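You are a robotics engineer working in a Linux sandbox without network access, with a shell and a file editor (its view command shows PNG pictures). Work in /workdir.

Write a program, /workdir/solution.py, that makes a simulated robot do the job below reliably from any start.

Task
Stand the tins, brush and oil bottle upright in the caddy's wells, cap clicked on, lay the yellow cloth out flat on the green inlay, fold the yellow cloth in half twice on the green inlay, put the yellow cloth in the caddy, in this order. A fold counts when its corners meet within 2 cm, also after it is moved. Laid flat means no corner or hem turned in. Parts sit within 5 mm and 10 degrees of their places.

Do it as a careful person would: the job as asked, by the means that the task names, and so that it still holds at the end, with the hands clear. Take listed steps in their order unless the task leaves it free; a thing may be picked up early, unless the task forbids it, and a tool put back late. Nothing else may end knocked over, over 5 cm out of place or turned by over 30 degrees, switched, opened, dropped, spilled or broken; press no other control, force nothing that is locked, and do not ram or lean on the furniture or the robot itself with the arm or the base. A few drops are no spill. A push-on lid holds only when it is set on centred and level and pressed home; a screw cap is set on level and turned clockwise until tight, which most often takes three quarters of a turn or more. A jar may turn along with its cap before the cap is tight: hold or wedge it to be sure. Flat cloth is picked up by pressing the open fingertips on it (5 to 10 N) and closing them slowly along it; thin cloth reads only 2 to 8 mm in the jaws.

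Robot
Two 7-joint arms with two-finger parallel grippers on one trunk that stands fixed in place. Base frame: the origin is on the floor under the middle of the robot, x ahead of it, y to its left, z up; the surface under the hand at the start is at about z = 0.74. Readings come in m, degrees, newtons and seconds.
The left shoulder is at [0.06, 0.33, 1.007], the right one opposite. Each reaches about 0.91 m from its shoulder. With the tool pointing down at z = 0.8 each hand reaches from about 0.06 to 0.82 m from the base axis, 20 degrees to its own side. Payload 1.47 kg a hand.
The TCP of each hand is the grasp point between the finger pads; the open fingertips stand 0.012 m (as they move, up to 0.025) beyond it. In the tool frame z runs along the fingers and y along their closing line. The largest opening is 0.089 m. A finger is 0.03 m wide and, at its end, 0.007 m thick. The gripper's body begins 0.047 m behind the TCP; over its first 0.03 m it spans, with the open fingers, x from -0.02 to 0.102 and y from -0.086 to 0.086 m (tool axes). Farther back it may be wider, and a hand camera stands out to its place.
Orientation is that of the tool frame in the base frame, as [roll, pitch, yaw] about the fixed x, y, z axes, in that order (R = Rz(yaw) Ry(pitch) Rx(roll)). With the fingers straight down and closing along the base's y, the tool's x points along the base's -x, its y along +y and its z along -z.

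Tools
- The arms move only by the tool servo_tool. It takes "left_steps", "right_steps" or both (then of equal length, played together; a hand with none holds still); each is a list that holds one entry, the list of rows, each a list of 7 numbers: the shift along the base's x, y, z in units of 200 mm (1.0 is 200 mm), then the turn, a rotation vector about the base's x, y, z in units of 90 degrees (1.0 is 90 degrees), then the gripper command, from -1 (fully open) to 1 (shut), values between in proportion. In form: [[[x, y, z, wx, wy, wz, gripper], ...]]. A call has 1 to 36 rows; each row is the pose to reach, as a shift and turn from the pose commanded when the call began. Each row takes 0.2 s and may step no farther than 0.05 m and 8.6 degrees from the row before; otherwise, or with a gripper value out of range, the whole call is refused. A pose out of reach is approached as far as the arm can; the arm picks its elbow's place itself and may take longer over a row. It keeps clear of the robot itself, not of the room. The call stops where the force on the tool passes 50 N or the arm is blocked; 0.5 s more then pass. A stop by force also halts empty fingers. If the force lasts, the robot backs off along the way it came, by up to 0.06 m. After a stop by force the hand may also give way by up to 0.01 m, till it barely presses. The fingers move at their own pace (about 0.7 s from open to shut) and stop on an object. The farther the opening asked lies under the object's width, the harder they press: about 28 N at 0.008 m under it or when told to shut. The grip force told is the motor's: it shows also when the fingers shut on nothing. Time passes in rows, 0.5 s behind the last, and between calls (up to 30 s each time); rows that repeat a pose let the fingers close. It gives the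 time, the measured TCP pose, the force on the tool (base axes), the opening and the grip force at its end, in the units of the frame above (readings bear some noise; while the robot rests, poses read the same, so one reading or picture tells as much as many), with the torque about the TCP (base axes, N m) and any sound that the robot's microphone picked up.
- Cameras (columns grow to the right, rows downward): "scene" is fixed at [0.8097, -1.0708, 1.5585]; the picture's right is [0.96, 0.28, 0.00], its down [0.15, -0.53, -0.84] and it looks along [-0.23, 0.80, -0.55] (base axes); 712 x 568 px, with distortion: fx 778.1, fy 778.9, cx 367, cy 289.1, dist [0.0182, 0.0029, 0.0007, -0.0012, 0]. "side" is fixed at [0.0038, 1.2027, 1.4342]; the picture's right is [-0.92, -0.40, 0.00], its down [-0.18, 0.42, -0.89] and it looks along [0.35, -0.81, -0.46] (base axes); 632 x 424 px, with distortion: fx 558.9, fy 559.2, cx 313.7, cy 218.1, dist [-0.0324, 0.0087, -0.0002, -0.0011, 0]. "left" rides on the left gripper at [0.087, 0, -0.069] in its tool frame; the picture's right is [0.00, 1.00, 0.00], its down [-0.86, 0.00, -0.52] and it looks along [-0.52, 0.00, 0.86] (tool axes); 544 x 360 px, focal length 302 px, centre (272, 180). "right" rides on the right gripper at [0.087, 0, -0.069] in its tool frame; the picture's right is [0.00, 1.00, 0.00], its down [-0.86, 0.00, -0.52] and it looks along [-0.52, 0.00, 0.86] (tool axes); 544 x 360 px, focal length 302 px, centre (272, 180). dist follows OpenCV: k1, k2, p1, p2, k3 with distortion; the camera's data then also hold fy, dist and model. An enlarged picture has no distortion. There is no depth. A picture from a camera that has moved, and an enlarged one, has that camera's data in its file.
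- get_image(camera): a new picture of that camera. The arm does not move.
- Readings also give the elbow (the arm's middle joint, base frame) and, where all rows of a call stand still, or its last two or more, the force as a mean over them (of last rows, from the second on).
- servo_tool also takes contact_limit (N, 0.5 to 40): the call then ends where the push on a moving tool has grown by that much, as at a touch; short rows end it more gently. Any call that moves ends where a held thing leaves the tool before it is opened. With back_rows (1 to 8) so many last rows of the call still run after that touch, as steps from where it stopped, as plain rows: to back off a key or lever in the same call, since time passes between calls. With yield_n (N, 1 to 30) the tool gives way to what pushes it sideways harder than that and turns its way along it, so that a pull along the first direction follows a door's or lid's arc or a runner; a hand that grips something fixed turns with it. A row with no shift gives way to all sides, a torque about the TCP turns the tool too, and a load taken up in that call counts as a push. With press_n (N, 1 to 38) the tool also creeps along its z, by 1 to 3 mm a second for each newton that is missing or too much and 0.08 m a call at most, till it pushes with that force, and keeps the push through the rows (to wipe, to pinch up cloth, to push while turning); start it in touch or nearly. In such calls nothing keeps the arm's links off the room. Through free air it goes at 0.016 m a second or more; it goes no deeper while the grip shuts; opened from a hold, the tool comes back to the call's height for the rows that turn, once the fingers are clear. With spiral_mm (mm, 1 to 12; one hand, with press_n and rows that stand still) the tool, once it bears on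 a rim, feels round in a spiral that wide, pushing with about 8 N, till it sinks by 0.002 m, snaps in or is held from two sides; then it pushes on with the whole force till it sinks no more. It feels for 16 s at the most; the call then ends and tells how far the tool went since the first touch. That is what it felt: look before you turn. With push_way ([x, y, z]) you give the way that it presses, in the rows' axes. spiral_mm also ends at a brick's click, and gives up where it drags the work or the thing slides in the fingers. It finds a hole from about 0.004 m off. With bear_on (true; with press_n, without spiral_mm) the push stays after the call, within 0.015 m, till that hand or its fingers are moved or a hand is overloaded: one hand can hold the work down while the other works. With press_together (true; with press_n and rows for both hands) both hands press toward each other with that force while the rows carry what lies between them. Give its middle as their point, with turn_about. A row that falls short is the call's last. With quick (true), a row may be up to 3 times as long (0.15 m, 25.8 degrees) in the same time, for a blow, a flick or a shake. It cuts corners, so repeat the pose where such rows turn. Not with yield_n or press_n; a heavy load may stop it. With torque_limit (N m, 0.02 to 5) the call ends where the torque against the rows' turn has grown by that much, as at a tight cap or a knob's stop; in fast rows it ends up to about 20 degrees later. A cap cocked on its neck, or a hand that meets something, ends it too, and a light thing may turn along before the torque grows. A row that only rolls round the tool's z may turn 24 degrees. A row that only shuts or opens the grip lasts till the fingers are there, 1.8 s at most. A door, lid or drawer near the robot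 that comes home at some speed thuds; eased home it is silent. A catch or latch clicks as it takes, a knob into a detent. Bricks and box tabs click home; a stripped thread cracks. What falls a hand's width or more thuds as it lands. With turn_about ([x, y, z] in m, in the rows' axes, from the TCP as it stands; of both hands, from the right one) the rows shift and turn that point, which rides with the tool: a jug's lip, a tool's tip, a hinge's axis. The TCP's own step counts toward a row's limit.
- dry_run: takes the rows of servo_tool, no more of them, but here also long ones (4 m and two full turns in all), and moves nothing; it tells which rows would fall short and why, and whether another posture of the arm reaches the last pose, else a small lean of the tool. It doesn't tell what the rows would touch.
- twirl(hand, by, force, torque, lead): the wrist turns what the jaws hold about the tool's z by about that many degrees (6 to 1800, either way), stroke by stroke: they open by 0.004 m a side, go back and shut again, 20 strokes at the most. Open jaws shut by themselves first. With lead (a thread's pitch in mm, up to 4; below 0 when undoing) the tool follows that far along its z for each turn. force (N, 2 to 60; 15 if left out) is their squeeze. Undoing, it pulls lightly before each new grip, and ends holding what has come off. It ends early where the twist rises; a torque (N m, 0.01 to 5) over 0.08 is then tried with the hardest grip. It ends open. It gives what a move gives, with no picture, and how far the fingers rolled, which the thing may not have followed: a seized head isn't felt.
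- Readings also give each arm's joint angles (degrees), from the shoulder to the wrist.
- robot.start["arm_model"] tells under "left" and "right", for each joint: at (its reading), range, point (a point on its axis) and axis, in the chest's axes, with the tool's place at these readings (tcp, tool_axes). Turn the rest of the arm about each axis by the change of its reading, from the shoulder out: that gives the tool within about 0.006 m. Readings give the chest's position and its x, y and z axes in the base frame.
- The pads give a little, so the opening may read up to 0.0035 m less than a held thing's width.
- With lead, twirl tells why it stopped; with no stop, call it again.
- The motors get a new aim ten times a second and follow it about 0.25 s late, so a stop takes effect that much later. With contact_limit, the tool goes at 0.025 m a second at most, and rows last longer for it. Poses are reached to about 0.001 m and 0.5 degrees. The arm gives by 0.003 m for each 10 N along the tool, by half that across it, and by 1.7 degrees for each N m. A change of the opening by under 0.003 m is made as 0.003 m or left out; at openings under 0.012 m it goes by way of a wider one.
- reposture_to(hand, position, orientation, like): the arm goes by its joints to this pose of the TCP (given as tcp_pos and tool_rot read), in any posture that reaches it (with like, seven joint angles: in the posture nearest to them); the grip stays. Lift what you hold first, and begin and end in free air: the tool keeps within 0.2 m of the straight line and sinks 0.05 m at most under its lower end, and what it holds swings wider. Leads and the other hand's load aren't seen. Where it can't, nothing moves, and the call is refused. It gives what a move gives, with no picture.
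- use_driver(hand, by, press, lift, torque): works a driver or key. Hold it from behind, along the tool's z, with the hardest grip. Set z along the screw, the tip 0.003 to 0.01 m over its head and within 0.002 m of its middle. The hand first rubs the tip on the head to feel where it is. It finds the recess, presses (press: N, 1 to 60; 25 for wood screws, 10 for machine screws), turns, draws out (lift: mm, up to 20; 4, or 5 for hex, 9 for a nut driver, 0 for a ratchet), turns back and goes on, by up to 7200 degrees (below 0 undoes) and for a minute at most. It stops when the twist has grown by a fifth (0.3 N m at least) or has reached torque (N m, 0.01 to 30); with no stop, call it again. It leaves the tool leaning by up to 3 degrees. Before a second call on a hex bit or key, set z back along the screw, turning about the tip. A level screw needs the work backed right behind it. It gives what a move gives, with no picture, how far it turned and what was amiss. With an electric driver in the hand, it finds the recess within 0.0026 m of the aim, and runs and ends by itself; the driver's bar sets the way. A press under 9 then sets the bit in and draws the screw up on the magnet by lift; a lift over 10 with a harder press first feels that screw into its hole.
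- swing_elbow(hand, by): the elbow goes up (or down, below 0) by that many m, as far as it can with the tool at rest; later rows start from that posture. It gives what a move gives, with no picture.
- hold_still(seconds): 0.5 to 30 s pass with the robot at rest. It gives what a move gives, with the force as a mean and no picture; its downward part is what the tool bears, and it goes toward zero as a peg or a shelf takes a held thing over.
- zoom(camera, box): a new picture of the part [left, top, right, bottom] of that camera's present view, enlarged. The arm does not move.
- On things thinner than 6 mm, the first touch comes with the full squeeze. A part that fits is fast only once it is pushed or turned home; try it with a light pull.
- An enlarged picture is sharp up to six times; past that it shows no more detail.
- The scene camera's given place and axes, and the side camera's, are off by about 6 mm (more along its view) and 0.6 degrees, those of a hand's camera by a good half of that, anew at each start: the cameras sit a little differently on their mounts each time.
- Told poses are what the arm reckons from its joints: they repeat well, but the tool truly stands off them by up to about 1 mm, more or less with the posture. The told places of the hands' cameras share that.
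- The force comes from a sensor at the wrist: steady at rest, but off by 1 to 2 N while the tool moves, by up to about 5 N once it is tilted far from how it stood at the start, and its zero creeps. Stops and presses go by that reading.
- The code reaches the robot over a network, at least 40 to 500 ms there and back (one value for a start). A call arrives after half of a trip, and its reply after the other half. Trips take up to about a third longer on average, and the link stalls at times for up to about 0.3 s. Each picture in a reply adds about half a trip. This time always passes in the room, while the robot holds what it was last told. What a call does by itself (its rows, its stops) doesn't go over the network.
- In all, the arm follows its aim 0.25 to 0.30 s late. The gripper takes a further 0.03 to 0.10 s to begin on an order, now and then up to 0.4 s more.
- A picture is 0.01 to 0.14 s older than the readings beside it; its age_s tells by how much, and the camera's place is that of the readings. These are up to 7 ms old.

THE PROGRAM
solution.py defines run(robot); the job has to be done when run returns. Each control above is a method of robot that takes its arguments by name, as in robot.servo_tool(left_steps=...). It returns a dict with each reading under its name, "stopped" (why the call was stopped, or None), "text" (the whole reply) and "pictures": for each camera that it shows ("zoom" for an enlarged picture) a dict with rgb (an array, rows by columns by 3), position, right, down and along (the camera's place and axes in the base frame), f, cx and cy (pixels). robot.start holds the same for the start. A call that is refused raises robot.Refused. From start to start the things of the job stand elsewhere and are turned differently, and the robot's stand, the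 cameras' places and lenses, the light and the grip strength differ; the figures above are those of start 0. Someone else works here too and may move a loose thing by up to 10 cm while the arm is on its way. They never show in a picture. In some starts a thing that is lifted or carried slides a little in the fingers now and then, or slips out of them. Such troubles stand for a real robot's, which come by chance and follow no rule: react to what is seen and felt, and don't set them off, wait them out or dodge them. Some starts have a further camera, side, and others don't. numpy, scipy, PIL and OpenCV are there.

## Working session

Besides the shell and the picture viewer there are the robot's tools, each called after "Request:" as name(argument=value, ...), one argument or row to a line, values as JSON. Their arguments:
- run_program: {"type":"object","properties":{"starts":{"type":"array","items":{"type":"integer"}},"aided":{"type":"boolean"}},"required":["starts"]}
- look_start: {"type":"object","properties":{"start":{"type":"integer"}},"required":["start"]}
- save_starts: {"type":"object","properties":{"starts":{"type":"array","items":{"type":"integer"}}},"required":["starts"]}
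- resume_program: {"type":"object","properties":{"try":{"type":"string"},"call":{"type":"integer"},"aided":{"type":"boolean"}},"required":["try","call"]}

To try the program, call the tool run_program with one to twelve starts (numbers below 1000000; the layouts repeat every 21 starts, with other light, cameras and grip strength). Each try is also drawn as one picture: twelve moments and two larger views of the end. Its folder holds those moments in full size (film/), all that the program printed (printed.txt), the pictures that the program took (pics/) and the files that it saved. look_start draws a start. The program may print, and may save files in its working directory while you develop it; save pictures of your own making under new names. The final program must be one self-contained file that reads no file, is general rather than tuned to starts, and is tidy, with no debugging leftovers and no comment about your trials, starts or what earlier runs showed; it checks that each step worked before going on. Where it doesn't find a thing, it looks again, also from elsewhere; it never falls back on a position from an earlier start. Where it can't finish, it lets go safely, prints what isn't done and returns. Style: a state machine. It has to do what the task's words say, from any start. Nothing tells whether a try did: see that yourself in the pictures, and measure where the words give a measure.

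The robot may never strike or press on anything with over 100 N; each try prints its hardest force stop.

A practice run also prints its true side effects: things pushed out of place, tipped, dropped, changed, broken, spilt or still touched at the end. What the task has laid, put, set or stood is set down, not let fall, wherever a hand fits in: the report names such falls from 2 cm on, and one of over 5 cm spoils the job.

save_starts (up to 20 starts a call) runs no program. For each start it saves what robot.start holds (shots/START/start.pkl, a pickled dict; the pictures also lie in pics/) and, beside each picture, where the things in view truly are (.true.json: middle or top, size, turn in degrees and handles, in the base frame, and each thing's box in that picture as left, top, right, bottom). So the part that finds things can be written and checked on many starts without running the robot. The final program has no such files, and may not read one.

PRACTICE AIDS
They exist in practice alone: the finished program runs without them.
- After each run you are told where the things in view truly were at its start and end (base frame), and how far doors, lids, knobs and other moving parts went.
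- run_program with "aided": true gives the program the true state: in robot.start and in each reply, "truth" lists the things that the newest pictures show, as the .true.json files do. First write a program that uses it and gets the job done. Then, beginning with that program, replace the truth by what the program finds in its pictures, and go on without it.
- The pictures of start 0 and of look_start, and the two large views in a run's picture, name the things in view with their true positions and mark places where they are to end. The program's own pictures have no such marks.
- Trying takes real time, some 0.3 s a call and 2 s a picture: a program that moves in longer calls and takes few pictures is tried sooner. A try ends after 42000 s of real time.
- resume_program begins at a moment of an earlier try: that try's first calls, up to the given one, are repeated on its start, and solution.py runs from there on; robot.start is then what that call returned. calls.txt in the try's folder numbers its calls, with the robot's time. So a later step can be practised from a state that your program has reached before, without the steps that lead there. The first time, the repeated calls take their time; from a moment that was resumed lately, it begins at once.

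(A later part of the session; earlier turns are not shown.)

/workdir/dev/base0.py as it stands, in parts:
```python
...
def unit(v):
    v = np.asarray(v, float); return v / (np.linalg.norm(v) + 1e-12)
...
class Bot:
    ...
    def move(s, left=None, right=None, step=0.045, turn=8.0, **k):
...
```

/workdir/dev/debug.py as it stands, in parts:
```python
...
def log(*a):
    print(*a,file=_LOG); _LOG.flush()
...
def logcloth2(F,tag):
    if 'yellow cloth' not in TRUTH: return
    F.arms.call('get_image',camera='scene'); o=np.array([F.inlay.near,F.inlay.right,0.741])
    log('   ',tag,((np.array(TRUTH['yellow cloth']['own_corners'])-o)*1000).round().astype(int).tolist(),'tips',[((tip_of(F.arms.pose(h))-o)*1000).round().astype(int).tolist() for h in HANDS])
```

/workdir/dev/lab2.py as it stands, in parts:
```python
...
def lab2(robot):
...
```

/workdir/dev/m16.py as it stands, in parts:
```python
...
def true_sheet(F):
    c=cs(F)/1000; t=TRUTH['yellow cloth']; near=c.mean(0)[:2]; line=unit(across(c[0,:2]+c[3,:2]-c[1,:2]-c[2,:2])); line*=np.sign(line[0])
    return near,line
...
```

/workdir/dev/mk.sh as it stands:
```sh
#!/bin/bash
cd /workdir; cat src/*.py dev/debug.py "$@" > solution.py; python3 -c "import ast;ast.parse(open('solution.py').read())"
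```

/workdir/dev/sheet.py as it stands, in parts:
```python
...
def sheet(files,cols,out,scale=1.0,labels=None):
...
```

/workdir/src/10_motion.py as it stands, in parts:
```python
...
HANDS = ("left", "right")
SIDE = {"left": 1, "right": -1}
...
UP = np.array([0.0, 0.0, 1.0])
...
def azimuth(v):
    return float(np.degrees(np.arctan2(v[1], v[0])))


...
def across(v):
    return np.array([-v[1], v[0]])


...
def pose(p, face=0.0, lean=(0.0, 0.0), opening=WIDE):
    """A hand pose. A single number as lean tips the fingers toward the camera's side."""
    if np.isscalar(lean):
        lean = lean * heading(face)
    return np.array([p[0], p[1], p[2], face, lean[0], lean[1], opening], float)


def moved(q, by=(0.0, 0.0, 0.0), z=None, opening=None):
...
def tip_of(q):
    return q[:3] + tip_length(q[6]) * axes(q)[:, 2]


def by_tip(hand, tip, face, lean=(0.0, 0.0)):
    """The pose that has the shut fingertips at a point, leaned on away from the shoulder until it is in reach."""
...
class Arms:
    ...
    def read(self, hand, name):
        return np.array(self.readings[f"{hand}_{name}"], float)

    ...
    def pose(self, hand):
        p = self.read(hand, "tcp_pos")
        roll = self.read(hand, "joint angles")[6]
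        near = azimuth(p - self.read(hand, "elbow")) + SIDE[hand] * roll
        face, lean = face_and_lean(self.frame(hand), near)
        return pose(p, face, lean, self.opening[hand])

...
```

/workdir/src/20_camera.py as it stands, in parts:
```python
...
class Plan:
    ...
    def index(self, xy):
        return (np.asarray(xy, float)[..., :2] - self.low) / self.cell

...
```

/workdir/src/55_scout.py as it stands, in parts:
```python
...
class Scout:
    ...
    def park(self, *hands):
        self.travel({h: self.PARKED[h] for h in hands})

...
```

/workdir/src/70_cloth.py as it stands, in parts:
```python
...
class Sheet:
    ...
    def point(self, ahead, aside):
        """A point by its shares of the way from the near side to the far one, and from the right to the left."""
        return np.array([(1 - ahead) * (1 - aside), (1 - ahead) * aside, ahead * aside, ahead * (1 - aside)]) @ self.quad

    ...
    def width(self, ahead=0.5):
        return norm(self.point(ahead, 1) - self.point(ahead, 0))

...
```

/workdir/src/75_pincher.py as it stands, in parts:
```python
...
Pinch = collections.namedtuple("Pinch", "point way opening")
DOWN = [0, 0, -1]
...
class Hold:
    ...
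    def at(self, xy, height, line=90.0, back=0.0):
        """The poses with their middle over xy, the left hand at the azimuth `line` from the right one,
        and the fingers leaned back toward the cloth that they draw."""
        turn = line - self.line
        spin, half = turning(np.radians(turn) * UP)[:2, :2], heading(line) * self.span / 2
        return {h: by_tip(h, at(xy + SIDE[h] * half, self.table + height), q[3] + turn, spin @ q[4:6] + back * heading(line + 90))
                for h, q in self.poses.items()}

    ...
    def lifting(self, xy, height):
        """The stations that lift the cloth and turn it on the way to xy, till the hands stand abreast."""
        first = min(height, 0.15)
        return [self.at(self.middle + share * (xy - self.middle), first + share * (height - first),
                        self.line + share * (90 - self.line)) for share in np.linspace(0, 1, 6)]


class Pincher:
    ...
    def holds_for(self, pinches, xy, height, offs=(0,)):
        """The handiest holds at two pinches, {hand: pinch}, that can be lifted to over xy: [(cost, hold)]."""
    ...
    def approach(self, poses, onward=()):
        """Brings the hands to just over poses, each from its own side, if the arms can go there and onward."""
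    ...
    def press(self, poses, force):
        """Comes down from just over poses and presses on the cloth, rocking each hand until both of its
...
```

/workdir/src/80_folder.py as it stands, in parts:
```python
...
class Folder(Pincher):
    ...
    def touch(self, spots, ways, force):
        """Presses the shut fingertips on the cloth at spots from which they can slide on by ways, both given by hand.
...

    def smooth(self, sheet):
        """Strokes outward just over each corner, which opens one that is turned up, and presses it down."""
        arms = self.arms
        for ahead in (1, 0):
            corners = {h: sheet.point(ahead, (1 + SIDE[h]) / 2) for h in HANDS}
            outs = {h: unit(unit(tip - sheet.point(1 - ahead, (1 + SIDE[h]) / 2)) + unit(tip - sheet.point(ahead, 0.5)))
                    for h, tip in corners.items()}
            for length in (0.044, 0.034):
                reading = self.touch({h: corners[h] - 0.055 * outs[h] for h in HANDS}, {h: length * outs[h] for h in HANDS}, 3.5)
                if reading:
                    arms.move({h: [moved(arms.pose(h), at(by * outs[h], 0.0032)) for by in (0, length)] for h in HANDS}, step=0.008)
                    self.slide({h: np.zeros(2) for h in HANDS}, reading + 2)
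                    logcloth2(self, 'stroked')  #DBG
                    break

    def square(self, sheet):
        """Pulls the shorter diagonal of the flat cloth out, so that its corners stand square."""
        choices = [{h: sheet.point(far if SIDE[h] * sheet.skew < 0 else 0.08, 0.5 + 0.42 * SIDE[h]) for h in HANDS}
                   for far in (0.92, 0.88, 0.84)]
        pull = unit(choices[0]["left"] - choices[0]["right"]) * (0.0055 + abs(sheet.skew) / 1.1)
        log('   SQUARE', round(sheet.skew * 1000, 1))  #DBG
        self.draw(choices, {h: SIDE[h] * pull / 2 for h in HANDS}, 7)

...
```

```bash
cd /workdir; grep -vE "kept" runs/072_start7/log.txt | cut -c1-260 | sed -n '8,45p'
```

```text
#5 get_image t=None real0 {'camera': 'left'}
   SHEET k0 area 0.513 L [208, 208] W [301, 299] short  over [-26, -56, -61] | open 0.5 c [[33, 59, 0], [27, 353, 1], [30, 354, 13], [29, 67, 5]] pairs [10, 12, 294, 287, 295, 286]
#6 dry_run t=None real0 every row is in reach
#7 servo_tool t=808.6 real3  n15 L[0.6044, 0.139, 0.7967][45, 0, 0] F[-0.2, -0.4, -0.4] w0.0 g20.2 n15 R[0.607, -0.0805, 0.7971][-44, 0, 0] F[0.5, 0.3, -0.1] w0.0 g21.1
#8 servo_tool t=810.5 real1  n2 L[0.6046, 0.1408, 0.7783][46, 0, 0] F[-0.3, -0.3, -0.1] w0.0 g20.2 n2 R[0.6066, -0.0818, 0.777][-44, 0, 0] F[0.6, -0.3, 0.2] w0.0 g20.5
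#9 servo_tool t=811.5 real1  n1 L[0.6044, 0.1401, 0.7706][45, 0, 0] F[0.0, 0.0, -0.1] w0.0 g20.3 n1 R[0.6072, -0.0802, 0.7707][-44, 0, 0] F[0.5, 0.0, 0.1] w0.0 g21.0
#10 servo_tool t=812.9 real4 {'press_n': 3.55, 'push_way': [0, 0, -1]} n4 L[0.6046, 0.1398, 0.7665][45, 0, 0] F[-1.0, 0.0, 3.3] w0.0 g20.2 n4 R[0.6072, -0.08, 0.7664][-44, 0, 0] F[-0.5, -0.7, 3.3] w0.0 g21.1
   press left 3.4 1.93 [-0.07 -0.35]
   press right 3.1 -2.58 [0.14 0.  ]
#11 servo_tool t=815.0 real8  n7 L[0.6348, 0.1709, 0.7679][45, 0, 0] F[-0.1, -0.9, 0.5] w0.0 g20.9 n7 R[0.639, -0.1112, 0.7679][-44, 0, 0] F[0.3, 0.0, 0.3] w0.0 g21.1
#12 servo_tool t=816.4 real6 {'press_n': 5.55, 'push_way': [0, 0, -1]} n3 L[0.6358, 0.171, 0.7669][45, 0, 0] F[-1.5, -0.5, 5.7] w0.0 g20.0 n3 R[0.6402, -0.1105, 0.7667][-44, 0, 0] F[-0.2, -1.1, 6.5] w0.0 g20.9
#13 servo_tool t=818.1 real4  n1 L[0.6349, 0.1719, 0.8021][45, 0, 0] F[0.2, -0.1, -0.3] w0.0 g20.6 n1 R[0.6386, -0.1103, 0.8011][-44, 0, 0] F[0.5, -0.4, -0.4] w0.0 g21.0
#14 get_image t=None real1 {'camera': 'scene'}
    stroked [[46, 69, 0], [45, 363, 0], [51, 366, 13], [44, 76, 5]] tips [[226, 351, 37], [230, 69, 36]]
#15 dry_run t=None real0 every row is in reach
#16 servo_tool t=824.2 real4  n21 L[0.4742, 0.1398, 0.7956][-44, 0, 0] F[-0.1, -0.3, -0.5] w0.0 g20.0 n21 R[0.4772, -0.0846, 0.7968][46, 0, 0] F[0.7, 0.0, -0.4] w0.0 g20.6
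#17 servo_tool t=826.1 real2  n2 L[0.4752, 0.1389, 0.7797][-44, 0, 0] F[-0.2, -0.1, -0.2] w0.0 g20.4 n2 R[0.4769, -0.0838, 0.778][46, 0, 0] F[0.2, 0.3, -0.3] w0.0 g20.8
#18 servo_tool t=827.0 real2  n1 L[0.4735, 0.1405, 0.7701][-44, 0, 0] F[-0.3, 0.0, 0.0] w0.0 g21.0 n1 R[0.4777, -0.0839, 0.7711][46, 0, 0] F[0.6, -0.1, 0.2] w0.0 g21.0
#19 servo_tool t=828.5 real4 {'press_n': 3.25, 'push_way': [0, 0, -1]} n4 L[0.474, 0.1403, 0.767][-44, 0, 0] F[-0.9, 0.1, 4.3] w0.0 g21.0 n4 R[0.4778, -0.0837, 0.7672][46, 0, 0] F[-0.1, -0.4, 2.7] w0.0 g20.8
   press left 4.5 0.4 [0.07 0.07]
   press right 3.0 -3.53 [ 0.15 -0.42]
#20 servo_tool t=830.6 real6  n7 L[0.442, 0.171, 0.7682][-44, 0, 0] F[-0.1, -0.1, -0.2] w0.0 g20.7 n7 R[0.4473, -0.1157, 0.7691][46, 0, 0] F[0.7, 0.0, -0.1] w0.0 g20.3
#21 servo_tool t=831.9 real3 {'press_n': 5.25, 'push_way': [0, 0, -1]} n3 L[0.4432, 0.1705, 0.7668][-44, 0, 0] F[-0.9, 0.9, 7.3] w0.0 g20.8 n3 R[0.4471, -0.1157, 0.7642][46, 0, 0] F[-1.3, -1.1, 5.2] w0.0 g21.2
#22 servo_tool t=833.6 real3  n1 L[0.4418, 0.1708, 0.8038][-44, 0, 0] F[0.1, -0.1, -0.7] w0.0 g20.5 n1 R[0.4468, -0.1161, 0.8012][46, 0, 0] F[0.8, -0.5, -0.4] w0.0 g20.5
#23 get_image t=None real1 {'camera': 'scene'}
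    stroked [[35, 83, 0], [28, 377, 0], [33, 381, 13], [31, 89, 3]] tips [[33, 350, 39], [38, 63, 36]]
#24 servo_tool t=838.4 real3  n15 L[0.5402, 0.0013, 1.1191][0, 31, 0] F[-0.5, 1.7, -0.4] w0.0884 g0.1 n15 R[0.3601, -0.3794, 1.0799][0, 0, 0] F[0.5, -0.4, 0.0] w0.0884 g0.0
#25 servo_tool t=839.3 real1  n1 L[0.5404, 0.0008, 1.1167][0, 31, 0] F[-0.5, 1.4, -0.4] w0.0884 g0.0
#26 get_image t=None real0 {'camera': 'left'}
#27 servo_tool t=841.1 real1  n3 L[0.4203, 0.0013, 1.1178][0, 31, 0] F[-0.9, 1.3, -0.7] w0.0884 g0.1
#28 get_image t=None real0 {'camera': 'left'}
   SHEET k1 area 0.516 L [209, 206] W [302, 301] short  over [-28, -80, -37] | open 0.52 c [[35, 83, 0], [28, 377, 0], [33, 381, 13], [31, 89, 3]] pairs [8, 14, 294, 292, 298, 288]
   SQUARE 0.9
#29 dry_run t=None real0 every row is in reach
#30 servo_tool t=847.0 real4  n19 L[0.4542, 0.1788, 0.7956][-55, 0, 0] F[0.0, -0.3, -0.2] w0.0 g22.3 n19 R[0.6317, -0.0727, 0.795][-55, 0, 0] F[0.8, -0.1, -0.4] w0.0 g22.8
#31 servo_tool t=848.9 real3  n2 L[0.4552, 0.178, 0.7786][-55, 0, 0] F[-0.3, -0.4, -0.5] w0.0 g22.1 n2 R[0.6316, -0.0718, 0.779][-54, 0, 0] F[0.2, 0.1, 0.0] w0.0 g22.3
#32 servo_tool t=849.8 real2  n1 L[0.4535, 0.1788, 0.7702][-55, 0, 0] F[0.0, -0.5, 0.1] w0.0 g22.1 n1 R[0.632, -0.0718, 0.7703][-55, 0, 0] F[0.3, -0.2, -0.3] w0.0 g22.9
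#33 servo_tool t=851.4 real7 {'press_n': 6.75, 'push_way': [0, 0, -1]} n4 L[0.4545, 0.1779, 0.7666][-55, 1, 0] F[-1.2, -0.3, 7.5] w0.0 g21.9 n4 R[0.6338, -0.0705, 0.7666][-55, 0, 0] F[-0.9, -1.1, 8.0] w0.0 g22.4
```

```bash
cd /workdir; python3 dev/lh.py '061*' 2 2>/dev/null| cut -c1-200 | head -5; for d in runs/0[4-7]*; do awk -v d=$d '/FOLD line/{f=($3>-30&&$3<30)||($3>150)} /SLACK/{s=s $0} /PINCH/{if(f) print d, $2,$3,$4,substr(s,1,120); f=0; s=""}' $d/log.txt 2>/dev/null; done | cut -c6-200 | tail -42; grep -hE "^JOB|TRY|RES " runs/06[5-8]*/log.txt | cut -c1-140
```

```text
048_start0 10 [0.0035, 0.0045] 
048_start1 10 [0.004, 0.0056] 
048_start10 10 [0.0036, 0.0127] 
048_start10 10 [0.0048, 0.0041] 
048_start11 10 [0.0044, 0.0044] 
048_start12 10 [0.0046, 0.0059] 
048_start15 10 [0.0053, 0.0048] 
048_start17 10 [0.0058, 0.004] 
048_start17 10 [0.0061, 0.0079] 
048_start17 10 [0.0065, 0.0043] 
048_start19 10 [0.0032, 0.0076] 
048_start3 10 [0.0032, 0.0041] 
048_start9 10 [0.0036, 0.0045] 
049_start9 10 [0.0036, 0.0039] 
050_start9 10 [0.0108, 0.0039] 
055_start9 10 [0.0036, 0.0045] 
061_start13 10 [0.0036, 0.0044] 
061_start14 10 [0.004, 0.004]    SLACK [(0.0084, 6.8)]
061_start18 10 [0.004, 0.004] 
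061_start20 10 [0.007, 0.0044] 
061_start20 10 [0.0089, 0.0048]    SLACK [(0.0052, 15.8)]
061_start21 10 [0.0037, 0.0103]    SLACK [(0.0044, 9.7)]
061_start22 10 [0.0037, 0.0048]    SLACK [(0.008, 3.5)]
061_start26 10 [0.004, 0.0094] 
061_start26 10 [0.0047, 0.0047] 
061_start26 10 [0.0043, 0.0097] 
061_start4 10 [0.0036, 0.0036] 
061_start6 10 [0.0052, 0.0044]    SLACK [(0.0088, 3.4)]
061_start7 10 [0.004, 0.0036] 
071_start7 4.5 [0.0112, 0.0108] 
JOB {'run': '061_start7', 'call': 435, 'tests': [{}, {'rows': 8}, {'f': 5}, {'side': 1}, {'f': 16}]}
JOB {'run': '061_start7', 'call': 435, 'tests': [{}, {'rows': 8}, {'f': 5}, {'side': 1}, {'f': 16}]}
TRY {'w': 0.07, 'f': 10, 'rows': 2, 'side': 0, 'dx': 0.018, 'lean': 6}
   RES 0.06 0.0588 dy right(low,top) left(low,top) [9, 8, -4, -4] dx [-3, -3, -1, -1] z 0.7648
   RES 0.05 0.0491 dy right(low,top) left(low,top) [14, 13, -7, -7] dx [-6, -5, -3, -2] z 0.7665
   RES 0.035 0.0331 dy right(low,top) left(low,top) [22, 21, -18, -18] dx [-10, -9, -8, -7] z 0.7682
   RES 0.02 0.0189 dy right(low,top) left(low,top) [29, 29, -27, -27] dx [-14, -13, -13, -12] z 0.7687
   RES 0.07 0.068 dy right(low,top) left(low,top) [4, 3, 0, 0] dx [-3, -3, -1, 0] z 0.7624
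TRY {'w': 0.07, 'f': 10, 'rows': 8, 'side': 0, 'dx': 0.018, 'lean': 6}
   RES 0.06 0.0608 dy right(low,top) left(low,top) [6, 8, -1, -3] dx [-4, -6, 0, -2] z 0.7645
   RES 0.05 0.0491 dy right(low,top) left(low,top) [11, 14, -8, -10] dx [-7, -8, -4, -5] z 0.7665
   RES 0.035 0.0341 dy right(low,top) left(low,top) [20, 22, -16, -19] dx [-11, -11, -7, -9] z 0.7682
   RES 0.02 0.0189 dy right(low,top) left(low,top) [29, 32, -28, -30] dx [-16, -16, -13, -15] z 0.7687
   RES 0.07 0.0712 dy right(low,top) left(low,top) [2, 4, -1, -3] dx [-3, -4, -2, -5] z 0.7618
TRY {'w': 0.07, 'f': 5, 'rows': 2, 'side': 0, 'dx': 0.018, 'lean': 6}
   RES 0.06 0.0595 dy right(low,top) left(low,top) [5, 5, -3, -3] dx [-2, -2, -2, -1] z 0.765
   RES 0.05 0.0497 dy right(low,top) left(low,top) [10, 10, -8, -8] dx [-4, -4, -4, -4] z 0.7667
   RES 0.035 0.0345 dy right(low,top) left(low,top) [18, 19, -17, -17] dx [-8, -8, -8, -8] z 0.7685
   RES 0.02 0.0192 dy right(low,top) left(low,top) [25, 26, -28, -26] dx [-12, -11, -13, -12] z 0.7691
   RES 0.07 0.0699 dy right(low,top) left(low,top) [0, 0, 0, 2] dx [0, 0, -2, -1] z 0.7628
TRY {'w': 0.07, 'f': 10, 'rows': 2, 'side': 1, 'dx': 0.018, 'lean': 6}
   RES 0.06 0.0605 dy right(low,top) left(low,top) [11, 11, 0, -1] dx [-4, -4, 1, 0] z 0.7645
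   RES 0.05 0.0497 dy right(low,top) left(low,top) [23, 24, 1, 0] dx [-9, -8, 2, 1] z 0.7666
   RES 0.035 0.0341 dy right(low,top) left(low,top) [40, 42, 1, 0] dx [-17, -15, 1, 1] z 0.7682
   RES 0.02 0.0196 dy right(low,top) left(low,top) [57, 60, 1, 0] dx [-26, -23, 0, 0] z 0.7686
   RES 0.07 0.0712 dy right(low,top) left(low,top) [5, 6, 5, 3] dx [-3, -3, 0, -1] z 0.7616
TRY {'w': 0.07, 'f': 16, 'rows': 2, 'side': 0, 'dx': 0.018, 'lean': 6}
   RES 0.06 0.0624 dy right(low,top) left(low,top) [23, 24, -19, -19] dx [-10, -9, -8, -8] z 0.7593
   RES 0.05 0.0556 dy right(low,top) left(low,top) [40, 43, -34, -33] dx [-19, -17, -16, -14] z 0.7541
   RES 0.035 0.0445 dy right(low,top) left(low,top) [48, 50, -35, -34] dx [-24, -22, -17, -13] z 0.7592
   RES 0.02 0.0227 dy right(low,top) left(low,top) [49, 50, -36, -35] dx [-25, -22, -17, -15] z 0.7662
   RES 0.07 0.0768 dy right(low,top) left(low,top) [49, 50, -44, -42] dx [-29, -26, -26, -23] z 0.7278
JOB {'run': '061_start7', 'call': 435, 'f': 5, 'shut': ((0.012, 0), (0, 0))}
TRY [[0.0, -18.0, -0.0], [0.0, 12.0, 0.0]]
   RES 20 [0.0192, 0.0189] [0.9, 0.4] dy R(low,top) L(low,top) [28, 28, -24, -24] dx [-2, -2, 1, 1]
   RES 0.012 [0.012, 0.0112] [1.7, 0.7] dy R(low,top) L(low,top) [31, 31, -27, -27] dx [-2, -1, 2, 2]
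   RES 0 [0.0056, 0.006] [4.0, 3.0] dy R(low,top) L(low,top) [32, 32, -28, -28] dx [-1, -1, 3, 1]
   RES regrip [0.0036, 0.004] [26.2, 27.4] dy R(low,top) L(low,top) [32, 32, -28, -29] dx [-1, 0, 2, 2]
   RES lift [0.0036, 0.004] [26.1, 27.8] dy R(low,top) L(low,top) [37, 36, -34, -35] dx [-1, -1, 1, 1]
JOB {'run': '061_start7', 'call': 435, 'f': 4, 'w': 0.05, 'shut': ((0.012, 0), (0, 0))}
TRY [[0.0, -18.0, -0.0], [0.0, 12.0, 0.0]]
   RES 20 [0.0196, 0.0196] [0.2, 0.3] dy R(low,top) L(low,top) [16, 16, -14, -13] dx [-1, -1, 2, 2]
   RES 0.012 [0.0116, 0.012] [2.1, 2.4] dy R(low,top) L(low,top) [19, 19, -14, -14] dx [-1, -1, 2, 3]
   RES 0 [0.0032, 0.0081] [28.2, 6.3] dy R(low,top) L(low,top) [19, 19, -14, -14] dx [-1, -1, 3, 4]
   RES regrip [0.0032, 0.0081] [28.1, 5.5] dy R(low,top) L(low,top) [19, 19, -14, -14] dx [-1, -1, 3, 4]
   RES regrip [0.0032, 0.0081] [28.2, 6.4] dy R(low,top) L(low,top) [19, 19, -14, -14] dx [-1, -1, 3, 4]
   RES regrip [0.0032, 0.0081] [28.0, 5.7] dy R(low,top) L(low,top) [19, 19, -14, -14] dx [-1, -1, 3, 4]
   RES lift [0.0032, 0.004] [28.2, 28.0] dy R(low,top) L(low,top) [32, 32, -18, -19] dx [-6, -5, 2, 2]
```

```bash
cd /workdir; python3 - <<'EOF'
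def between(p,a,b,new):
    s=open(p).read(); i=s.index(a); j=s.index(b,i); open(p,'w').write(s[:i]+new+s[j:])
between('src/80_folder.py','    def smooth(self, sheet):','    def square(self','''    def smooth(self, sheet):
        """Strokes outward just over each corner, which opens one that is turned up, and presses it down.
        Meanwhile the other hand holds the cloth at the opposite corner."""
        arms = self.arms
        for diagonal in (1, -1):
            places = {h: np.array([1 + diagonal * SIDE[h], 1 + SIDE[h]]) / 2 for h in HANDS}
            outs = {h: unit(unit(sheet.point(a, b) - sheet.point(1 - a, b)) + unit(sheet.point(a, b) - sheet.point(a, 1 - b)))
                    for h, (a, b) in places.items()}
            spots = {h: sheet.point(*places[h]) - 0.055 * outs[h] for h in HANDS}
            for length in (0.044, 0.034):
                reading = self.touch(spots, {h: length * outs[h] for h in HANDS}, 5)
                if reading:
                    for h in HANDS:
                        arms.move({h: [moved(arms.pose(h), at(by * outs[h], 0.0045)) for by in (0, length)]}, step=0.008)
                        arms.move({h: [arms.pose(h)] * 3}, press_n=reading, push_way=DOWN)
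                    arms.move({h: [moved(arms.pose(h), 0.04 * UP)] for h in HANDS})
                    logcloth2(self, 'stroked')  #DBG
                    break

''')
EOF
cat > dev/m21.py <<'EOF'
def run(robot):
    v,J,A,F=lab2(robot); near,y=F.inlay.near,F.inlay.right+0.23
    F.scout.park('left'); mid,line=true_sheet(F); c0=cs(F); w=v.get('w',0.056); way=azimuth(across(line))
    off=v.get('aim',0)*across(line)
    pinches={'left':Pinch(mid+off+0.166*line,way,w),'right':Pinch(mid+off+0.016*line,way,w)}
    xy=np.array([near-0.01,y])
    for _,hold in F.holds_for(pinches,xy,0.16):
        if F.approach(hold.poses,hold.lifting(xy,0.16)): break
    poses=hold.poses; reading=F.press(poses,4.5); P=dict(press_n=reading,push_way=DOWN)
    def res(tag):
        d=cs(F)-c0; log('   RES',tag,[round(1000*A.width(h),1) for h in HANDS],[round(float(A.read(h,'finger_force'))) for h in HANDS],'dy',d[[0,3,1,2],1].round().astype(int).tolist(),'dx',d[[0,3,1,2],0].round().astype(int).tolist())
    def to(o,n,**k):
        A.move({h:[moved(A.pose(h),opening=A.opening[h]+(o-A.opening[h])*k/n) for k in (*range(1,n+1),n,n)] for h in HANDS},**k)
    for op in v['ops']:
        if op[0]=='close': to(0,op[1],**P)
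        if op[0]=='to': to(op[1],op[2],**P)
        if op[0]=='free': to(op[1],op[2])
        if op[0]=='cycle': to(op[1],1,**P); to(0,1,**P)
        if op[0]=='fcycle': A.move({h:[moved(A.pose(h),opening=o) for o in (op[1],0)*op[2]+(0,)] for h in HANDS})
        if op[0]=='up': A.move({h:[moved(A.pose(h),op[1]*UP)]*2 for h in HANDS})
        if op[0]=='roll':
            A.move({h:[by_tip(h,tip_of(A.pose(h))+0.002*UP,A.pose(h)[3],A.pose(h)[4:6]+a*across(line)) for a in (op[1],-op[1],0)] for h in HANDS})
        if op[0]=='twist':
            A.move({h:[by_tip(h,tip_of(A.pose(h)),A.pose(h)[3]+a,A.pose(h)[4:6]) for a in (op[1],-op[1],0)] for h in HANDS})
        if op[0]=='re':
            to(w,4,**P); res('open'); A.move({h:[moved(A.pose(h),0.008*UP),moved(q,at(op[1]*across(line),0.008))] for h,q in poses.items()})
            F.press({h:moved(q,at(op[1]*across(line),0)) for h,q in poses.items()},4.5); to(0,8,**P)
        res(op)
EOF
cat > dev/jobs.txt <<'EOF'
dict(run='061_start7',call=435,aim=-0.005,ops=[('close',8),('cycle',0.016),('cycle',0.016),('fcycle',0.016,3),('twist',15),('fcycle',0.016,1),('roll',15),('fcycle',0.016,1),('re',0.003),('re',0.006),('re',0.009)])
dict(run='061_start7',call=435,aim=0.0,ops=[('close',8),('re',0.003),('re',0.006),('re',-0.003),('re',-0.006),('re',0)])
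EOF
: > dev/variant.txt; dev/mk.sh dev/lab2.py dev/m21.py
```

```text
(no output)
```

Request:
resume_program(
  try="061_start7",
  call=435,
  aided=true,
)

```text
start 7: the program crashed; ended at 804 s after 1 calls; force stops 0; side effects: none; picture: runs/073_start7/film.png
truly, at the start (base frame, m): polish tin middle [0.439, -0.23, 0.762], turned -92.0 degrees; wax tin middle [0.479, -0.295, 0.762], turned -85.0 degrees; oil bottle middle [0.433, -0.451, 0.782], turned 28.0 degrees; dusting brush middle [0.497, -0.063, 0.748], turned -4.0 degrees; black bottle cap middle [0.446, -0.369, 0.749], turned 129.0 degrees; yellow cloth middle [0.687, -0.032, 0.758], its own corners [[0.623, 0.007, 0.741], [0.565, -0.059, 0.748], [0.799, -0.102, 0.741], [0.744, 0.098, 0.741]], 28% lying open; green inlay top [0.688, 0.177, 0.74], turned -90.0 degrees; caddy top [0.648, -0.288, 0.745], turned -90.0 degrees; blue t-shirt middle [0.595, 0.332, 0.762], its own corners (two of the hem, then the upper outer ends) [[0.544, 0.309, 0.743], [0.599, 0.338, 0.742], [0.627, 0.27, 0.741], [0.551, 0.447, 0.741]], the middle of its top edge [0.64, 0.367, 0.742], 22% lying open; caddy middle [0.648, -0.32, 0.753], turned -90.0 degrees
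truly, at the end (base frame, m): polish tin middle [0.559, -0.42, 0.767], turned -92.0 degrees; wax tin middle [0.628, -0.419, 0.767], turned -86.0 degrees; oil bottle middle [0.691, -0.419, 0.787], turned 28.0 degrees; dusting brush middle [0.746, -0.418, 0.789], turned -75.0 degrees; black bottle cap middle [0.691, -0.419, 0.822], turned -119.0 degrees; yellow cloth middle [0.537, 0.03, 0.742], its own corners [[0.442, -0.12, 0.741], [0.436, 0.174, 0.742], [0.439, 0.175, 0.754], [0.438, -0.112, 0.746]], 50% lying open; green inlay top [0.688, 0.177, 0.74], turned -90.0 degrees; caddy top [0.648, -0.288, 0.745], turned -90.0 degrees; blue t-shirt middle [0.595, 0.332, 0.762], its own corners (two of the hem, then the upper outer ends) [[0.544, 0.309, 0.743], [0.599, 0.338, 0.742], [0.627, 0.27, 0.741], [0.551, 0.447, 0.741]], the middle of its top edge [0.64, 0.367, 0.742], 22% lying open; caddy middle [0.648, -0.321, 0.753], turned -90.0 degrees
Traceback (most recent call last):
  File "solution.py", line 2485, in run
    F.scout.park('left'); mid,line=true_sheet(F); c0=cs(F); w=v.get('w',0.056); way=azimuth(across(line))
                                   ^^^^^^^^^^
NameError: name 'true_sheet' is not defined
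```

Request:
resume_program(
  try="061_start7",
  call=435,
  aided=true,
)

```text
start 7: the program crashed; ended at 804 s after 1 calls; force stops 0; side effects: none; picture: runs/074_start7/film.png
truly, at the start (base frame, m): polish tin middle [0.439, -0.23, 0.762], turned -92.0 degrees; wax tin middle [0.479, -0.295, 0.762], turned -85.0 degrees; oil bottle middle [0.433, -0.451, 0.782], turned 28.0 degrees; dusting brush middle [0.497, -0.063, 0.748], turned -4.0 degrees; black bottle cap middle [0.446, -0.369, 0.749], turned 129.0 degrees; yellow cloth middle [0.687, -0.032, 0.758], its own corners [[0.623, 0.007, 0.741], [0.565, -0.059, 0.748], [0.799, -0.102, 0.741], [0.744, 0.098, 0.741]], 28% lying open; green inlay top [0.688, 0.177, 0.74], turned -90.0 degrees; caddy top [0.648, -0.288, 0.745], turned -90.0 degrees; blue t-shirt middle [0.595, 0.332, 0.762], its own corners (two of the hem, then the upper outer ends) [[0.544, 0.309, 0.743], [0.599, 0.338, 0.742], [0.627, 0.27, 0.741], [0.551, 0.447, 0.741]], the middle of its top edge [0.64, 0.367, 0.742], 22% lying open; caddy middle [0.648, -0.32, 0.753], turned -90.0 degrees
truly, at the end (base frame, m): polish tin middle [0.559, -0.42, 0.767], turned -92.0 degrees; wax tin middle [0.628, -0.419, 0.767], turned -86.0 degrees; oil bottle middle [0.691, -0.419, 0.787], turned 28.0 degrees; dusting brush middle [0.746, -0.418, 0.789], turned -75.0 degrees; black bottle cap middle [0.691, -0.419, 0.822], turned -119.0 degrees; yellow cloth middle [0.537, 0.03, 0.742], its own corners [[0.442, -0.12, 0.741], [0.436, 0.174, 0.742], [0.439, 0.175, 0.754], [0.438, -0.112, 0.746]], 50% lying open; green inlay top [0.688, 0.177, 0.74], turned -90.0 degrees; caddy top [0.648, -0.288, 0.745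], turned -90.0 degrees; blue t-shirt middle [0.595, 0.332, 0.762], its own corners (two of the hem, then the upper outer ends) [[0.544, 0.309, 0.743], [0.599, 0.338, 0.742], [0.627, 0.27, 0.741], [0.551, 0.447, 0.741]], the middle of its top edge [0.64, 0.367, 0.742], 22% lying open; caddy middle [0.648, -0.321, 0.753], turned -90.0 degrees
Traceback (most recent call last):
  File "solution.py", line 2485, in run
    F.scout.park('left'); mid,line=true_sheet(F); c0=cs(F); w=v.get('w',0.056); way=azimuth(across(line))
                                   ^^^^^^^^^^
NameError: name 'true_sheet' is not defined
```

```bash
cd /workdir; grep -hE "^JOB|RES " runs/07[34]*/log.txt | cut -c1-140
```

```text
JOB {'run': '061_start7', 'call': 435, 'aim': -0.005, 'ops': [('close', 8), ('cycle', 0.016), ('cycle', 0.016), ('fcycle', 0.016, 3), ('twis
JOB {'run': '061_start7', 'call': 435, 'aim': 0.0, 'ops': [('close', 8), ('re', 0.003), ('re', 0.006), ('re', -0.003), ('re', -0.006), ('re'
```

```bash
cd /workdir && ls && ls src dev | head -100 && wc -l src/*.py && cat dev/jobs.txt && cat dev/m21.py
```

```text
dev
pics
runs
shots
solution.py
src
start0
dev:
a.png
b.png
base0.py
cal.py
cal2.py
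cal3.py
cloth1.py
corr10.pkl
corr14.pkl
corr17.pkl
corr2.pkl
corr6.pkl
crn.py
debug.py
e1.py
e2.py
e3.py
e4.py
e5.py
e6.py
e7.py
e8.py
e9.py
env.py
fitcaddy.py
flow.py
full.py
jobs.txt
kv.py
l1.py
l2.py
l3.py
l4.py
l5.py
l6.py
l7.py
l8.py
lab0.py
lab1.py
lab2.py
ld.py
lf.py
lg.py
lh.py
li.py
lq.py
ls.py
m1.py
m10.py
m11.py
m12.py
m13.py
m14.py
m15.py
m16.py
m17.py
m2.py
m20.py
m21.py
m3.py
m4.py
m5.py
m6.py
m7.py
m8.py
m9.py
ma.py
mb.py
mc.py
md.py
mk.sh
old_folder.py
old_folder2.py
pl1.py
res.sh
rounds.py
sheet.py
sheets.py
shots.py
src_ctx4
t1.py
t10.py
t11.py
t12.py
t13.py
t14.py
t15.py
t2.py
t3.py
t4.py
t5.py
t6.py
t7.py
t8.out
t8.py
t9.py
tops.py
truth.py
variant.txt
   334 src/10_motion.py
   209 src/20_camera.py
    80 src/30_edges.py
   158 src/40_shapes.py
   151 src/50_room.py
   115 src/55_scout.py
   116 src/60_grips.py
   252 src/65_stower.py
   187 src/70_cloth.py
   235 src/75_pincher.py
   337 src/80_folder.py
   217 src/90_job.py
  2391 total
dict(run='061_start7',call=435,aim=-0.005,ops=[('close',8),('cycle',0.016),('cycle',0.016),('fcycle',0.016,3),('twist',15),('fcycle',0.016,1),('roll',15),('fcycle',0.016,1),('re',0.003),('re',0.006),('re',0.009)])
dict(run='061_start7',call=435,aim=0.0,ops=[('close',8),('re',0.003),('re',0.006),('re',-0.003),('re',-0.006),('re',0)])
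def run(robot):
    v,J,A,F=lab2(robot); near,y=F.inlay.near,F.inlay.right+0.23
    F.scout.park('left'); mid,line=true_sheet(F); c0=cs(F); w=v.get('w',0.056); way=azimuth(across(line))
    off=v.get('aim',0)*across(line)
    pinches={'left':Pinch(mid+off+0.166*line,way,w),'right':Pinch(mid+off+0.016*line,way,w)}
    xy=np.array([near-0.01,y])
    for _,hold in F.holds_for(pinches,xy,0.16):
        if F.approach(hold.poses,hold.lifting(xy,0.16)): break
    poses=hold.poses; reading=F.press(poses,4.5); P=dict(press_n=reading,push_way=DOWN)
    def res(tag):
        d=cs(F)-c0; log('   RES',tag,[round(1000*A.width(h),1) for h in HANDS],[round(float(A.read(h,'finger_force'))) for h in HANDS],'dy',d[[0,3,1,2],1].round().astype(int).tolist(),'dx',d[[0,3,1,2],0].round().astype(int).tolist())
    def to(o,n,**k):
        A.move({h:[moved(A.pose(h),opening=A.opening[h]+(o-A.opening[h])*k/n) for k in (*range(1,n+1),n,n)] for h in HANDS},**k)
    for op in v['ops']:
        if op[0]=='close': to(0,op[1],**P)
        if op[0]=='to': to(op[1],op[2],**P)
        if op[0]=='free': to(op[1],op[2])
        if op[0]=='cycle': to(op[1],1,**P); to(0,1,**P)
        if op[0]=='fcycle': A.move({h:[moved(A.pose(h),opening=o) for o in (op[1],0)*op[2]+(0,)] for h in HANDS})
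        if op[0]=='up': A.move({h:[moved(A.pose(h),op[1]*UP)]*2 for h in HANDS})
        if op[0]=='roll':
            A.move({h:[by_tip(h,tip_of(A.pose(h))+0.002*UP,A.pose(h)[3],A.pose(h)[4:6]+a*across(line)) for a in (op[1],-op[1],0)] for h in HANDS})
        if op[0]=='twist':
            A.move({h:[by_tip(h,tip_of(A.pose(h)),A.pose(h)[3]+a,A.pose(h)[4:6]) for a in (op[1],-op[1],0)] for h in HANDS})
        if op[0]=='re':
            to(w,4,**P); res('open'); A.move({h:[moved(A.pose(h),0.008*UP),moved(q,at(op[1]*across(line),0.008))] for h,q in poses.items()})
            F.press({h:moved(q,at(op[1]*across(line),0)) for h,q in poses.items()},4.5); to(0,8,**P)
        res(op)
```

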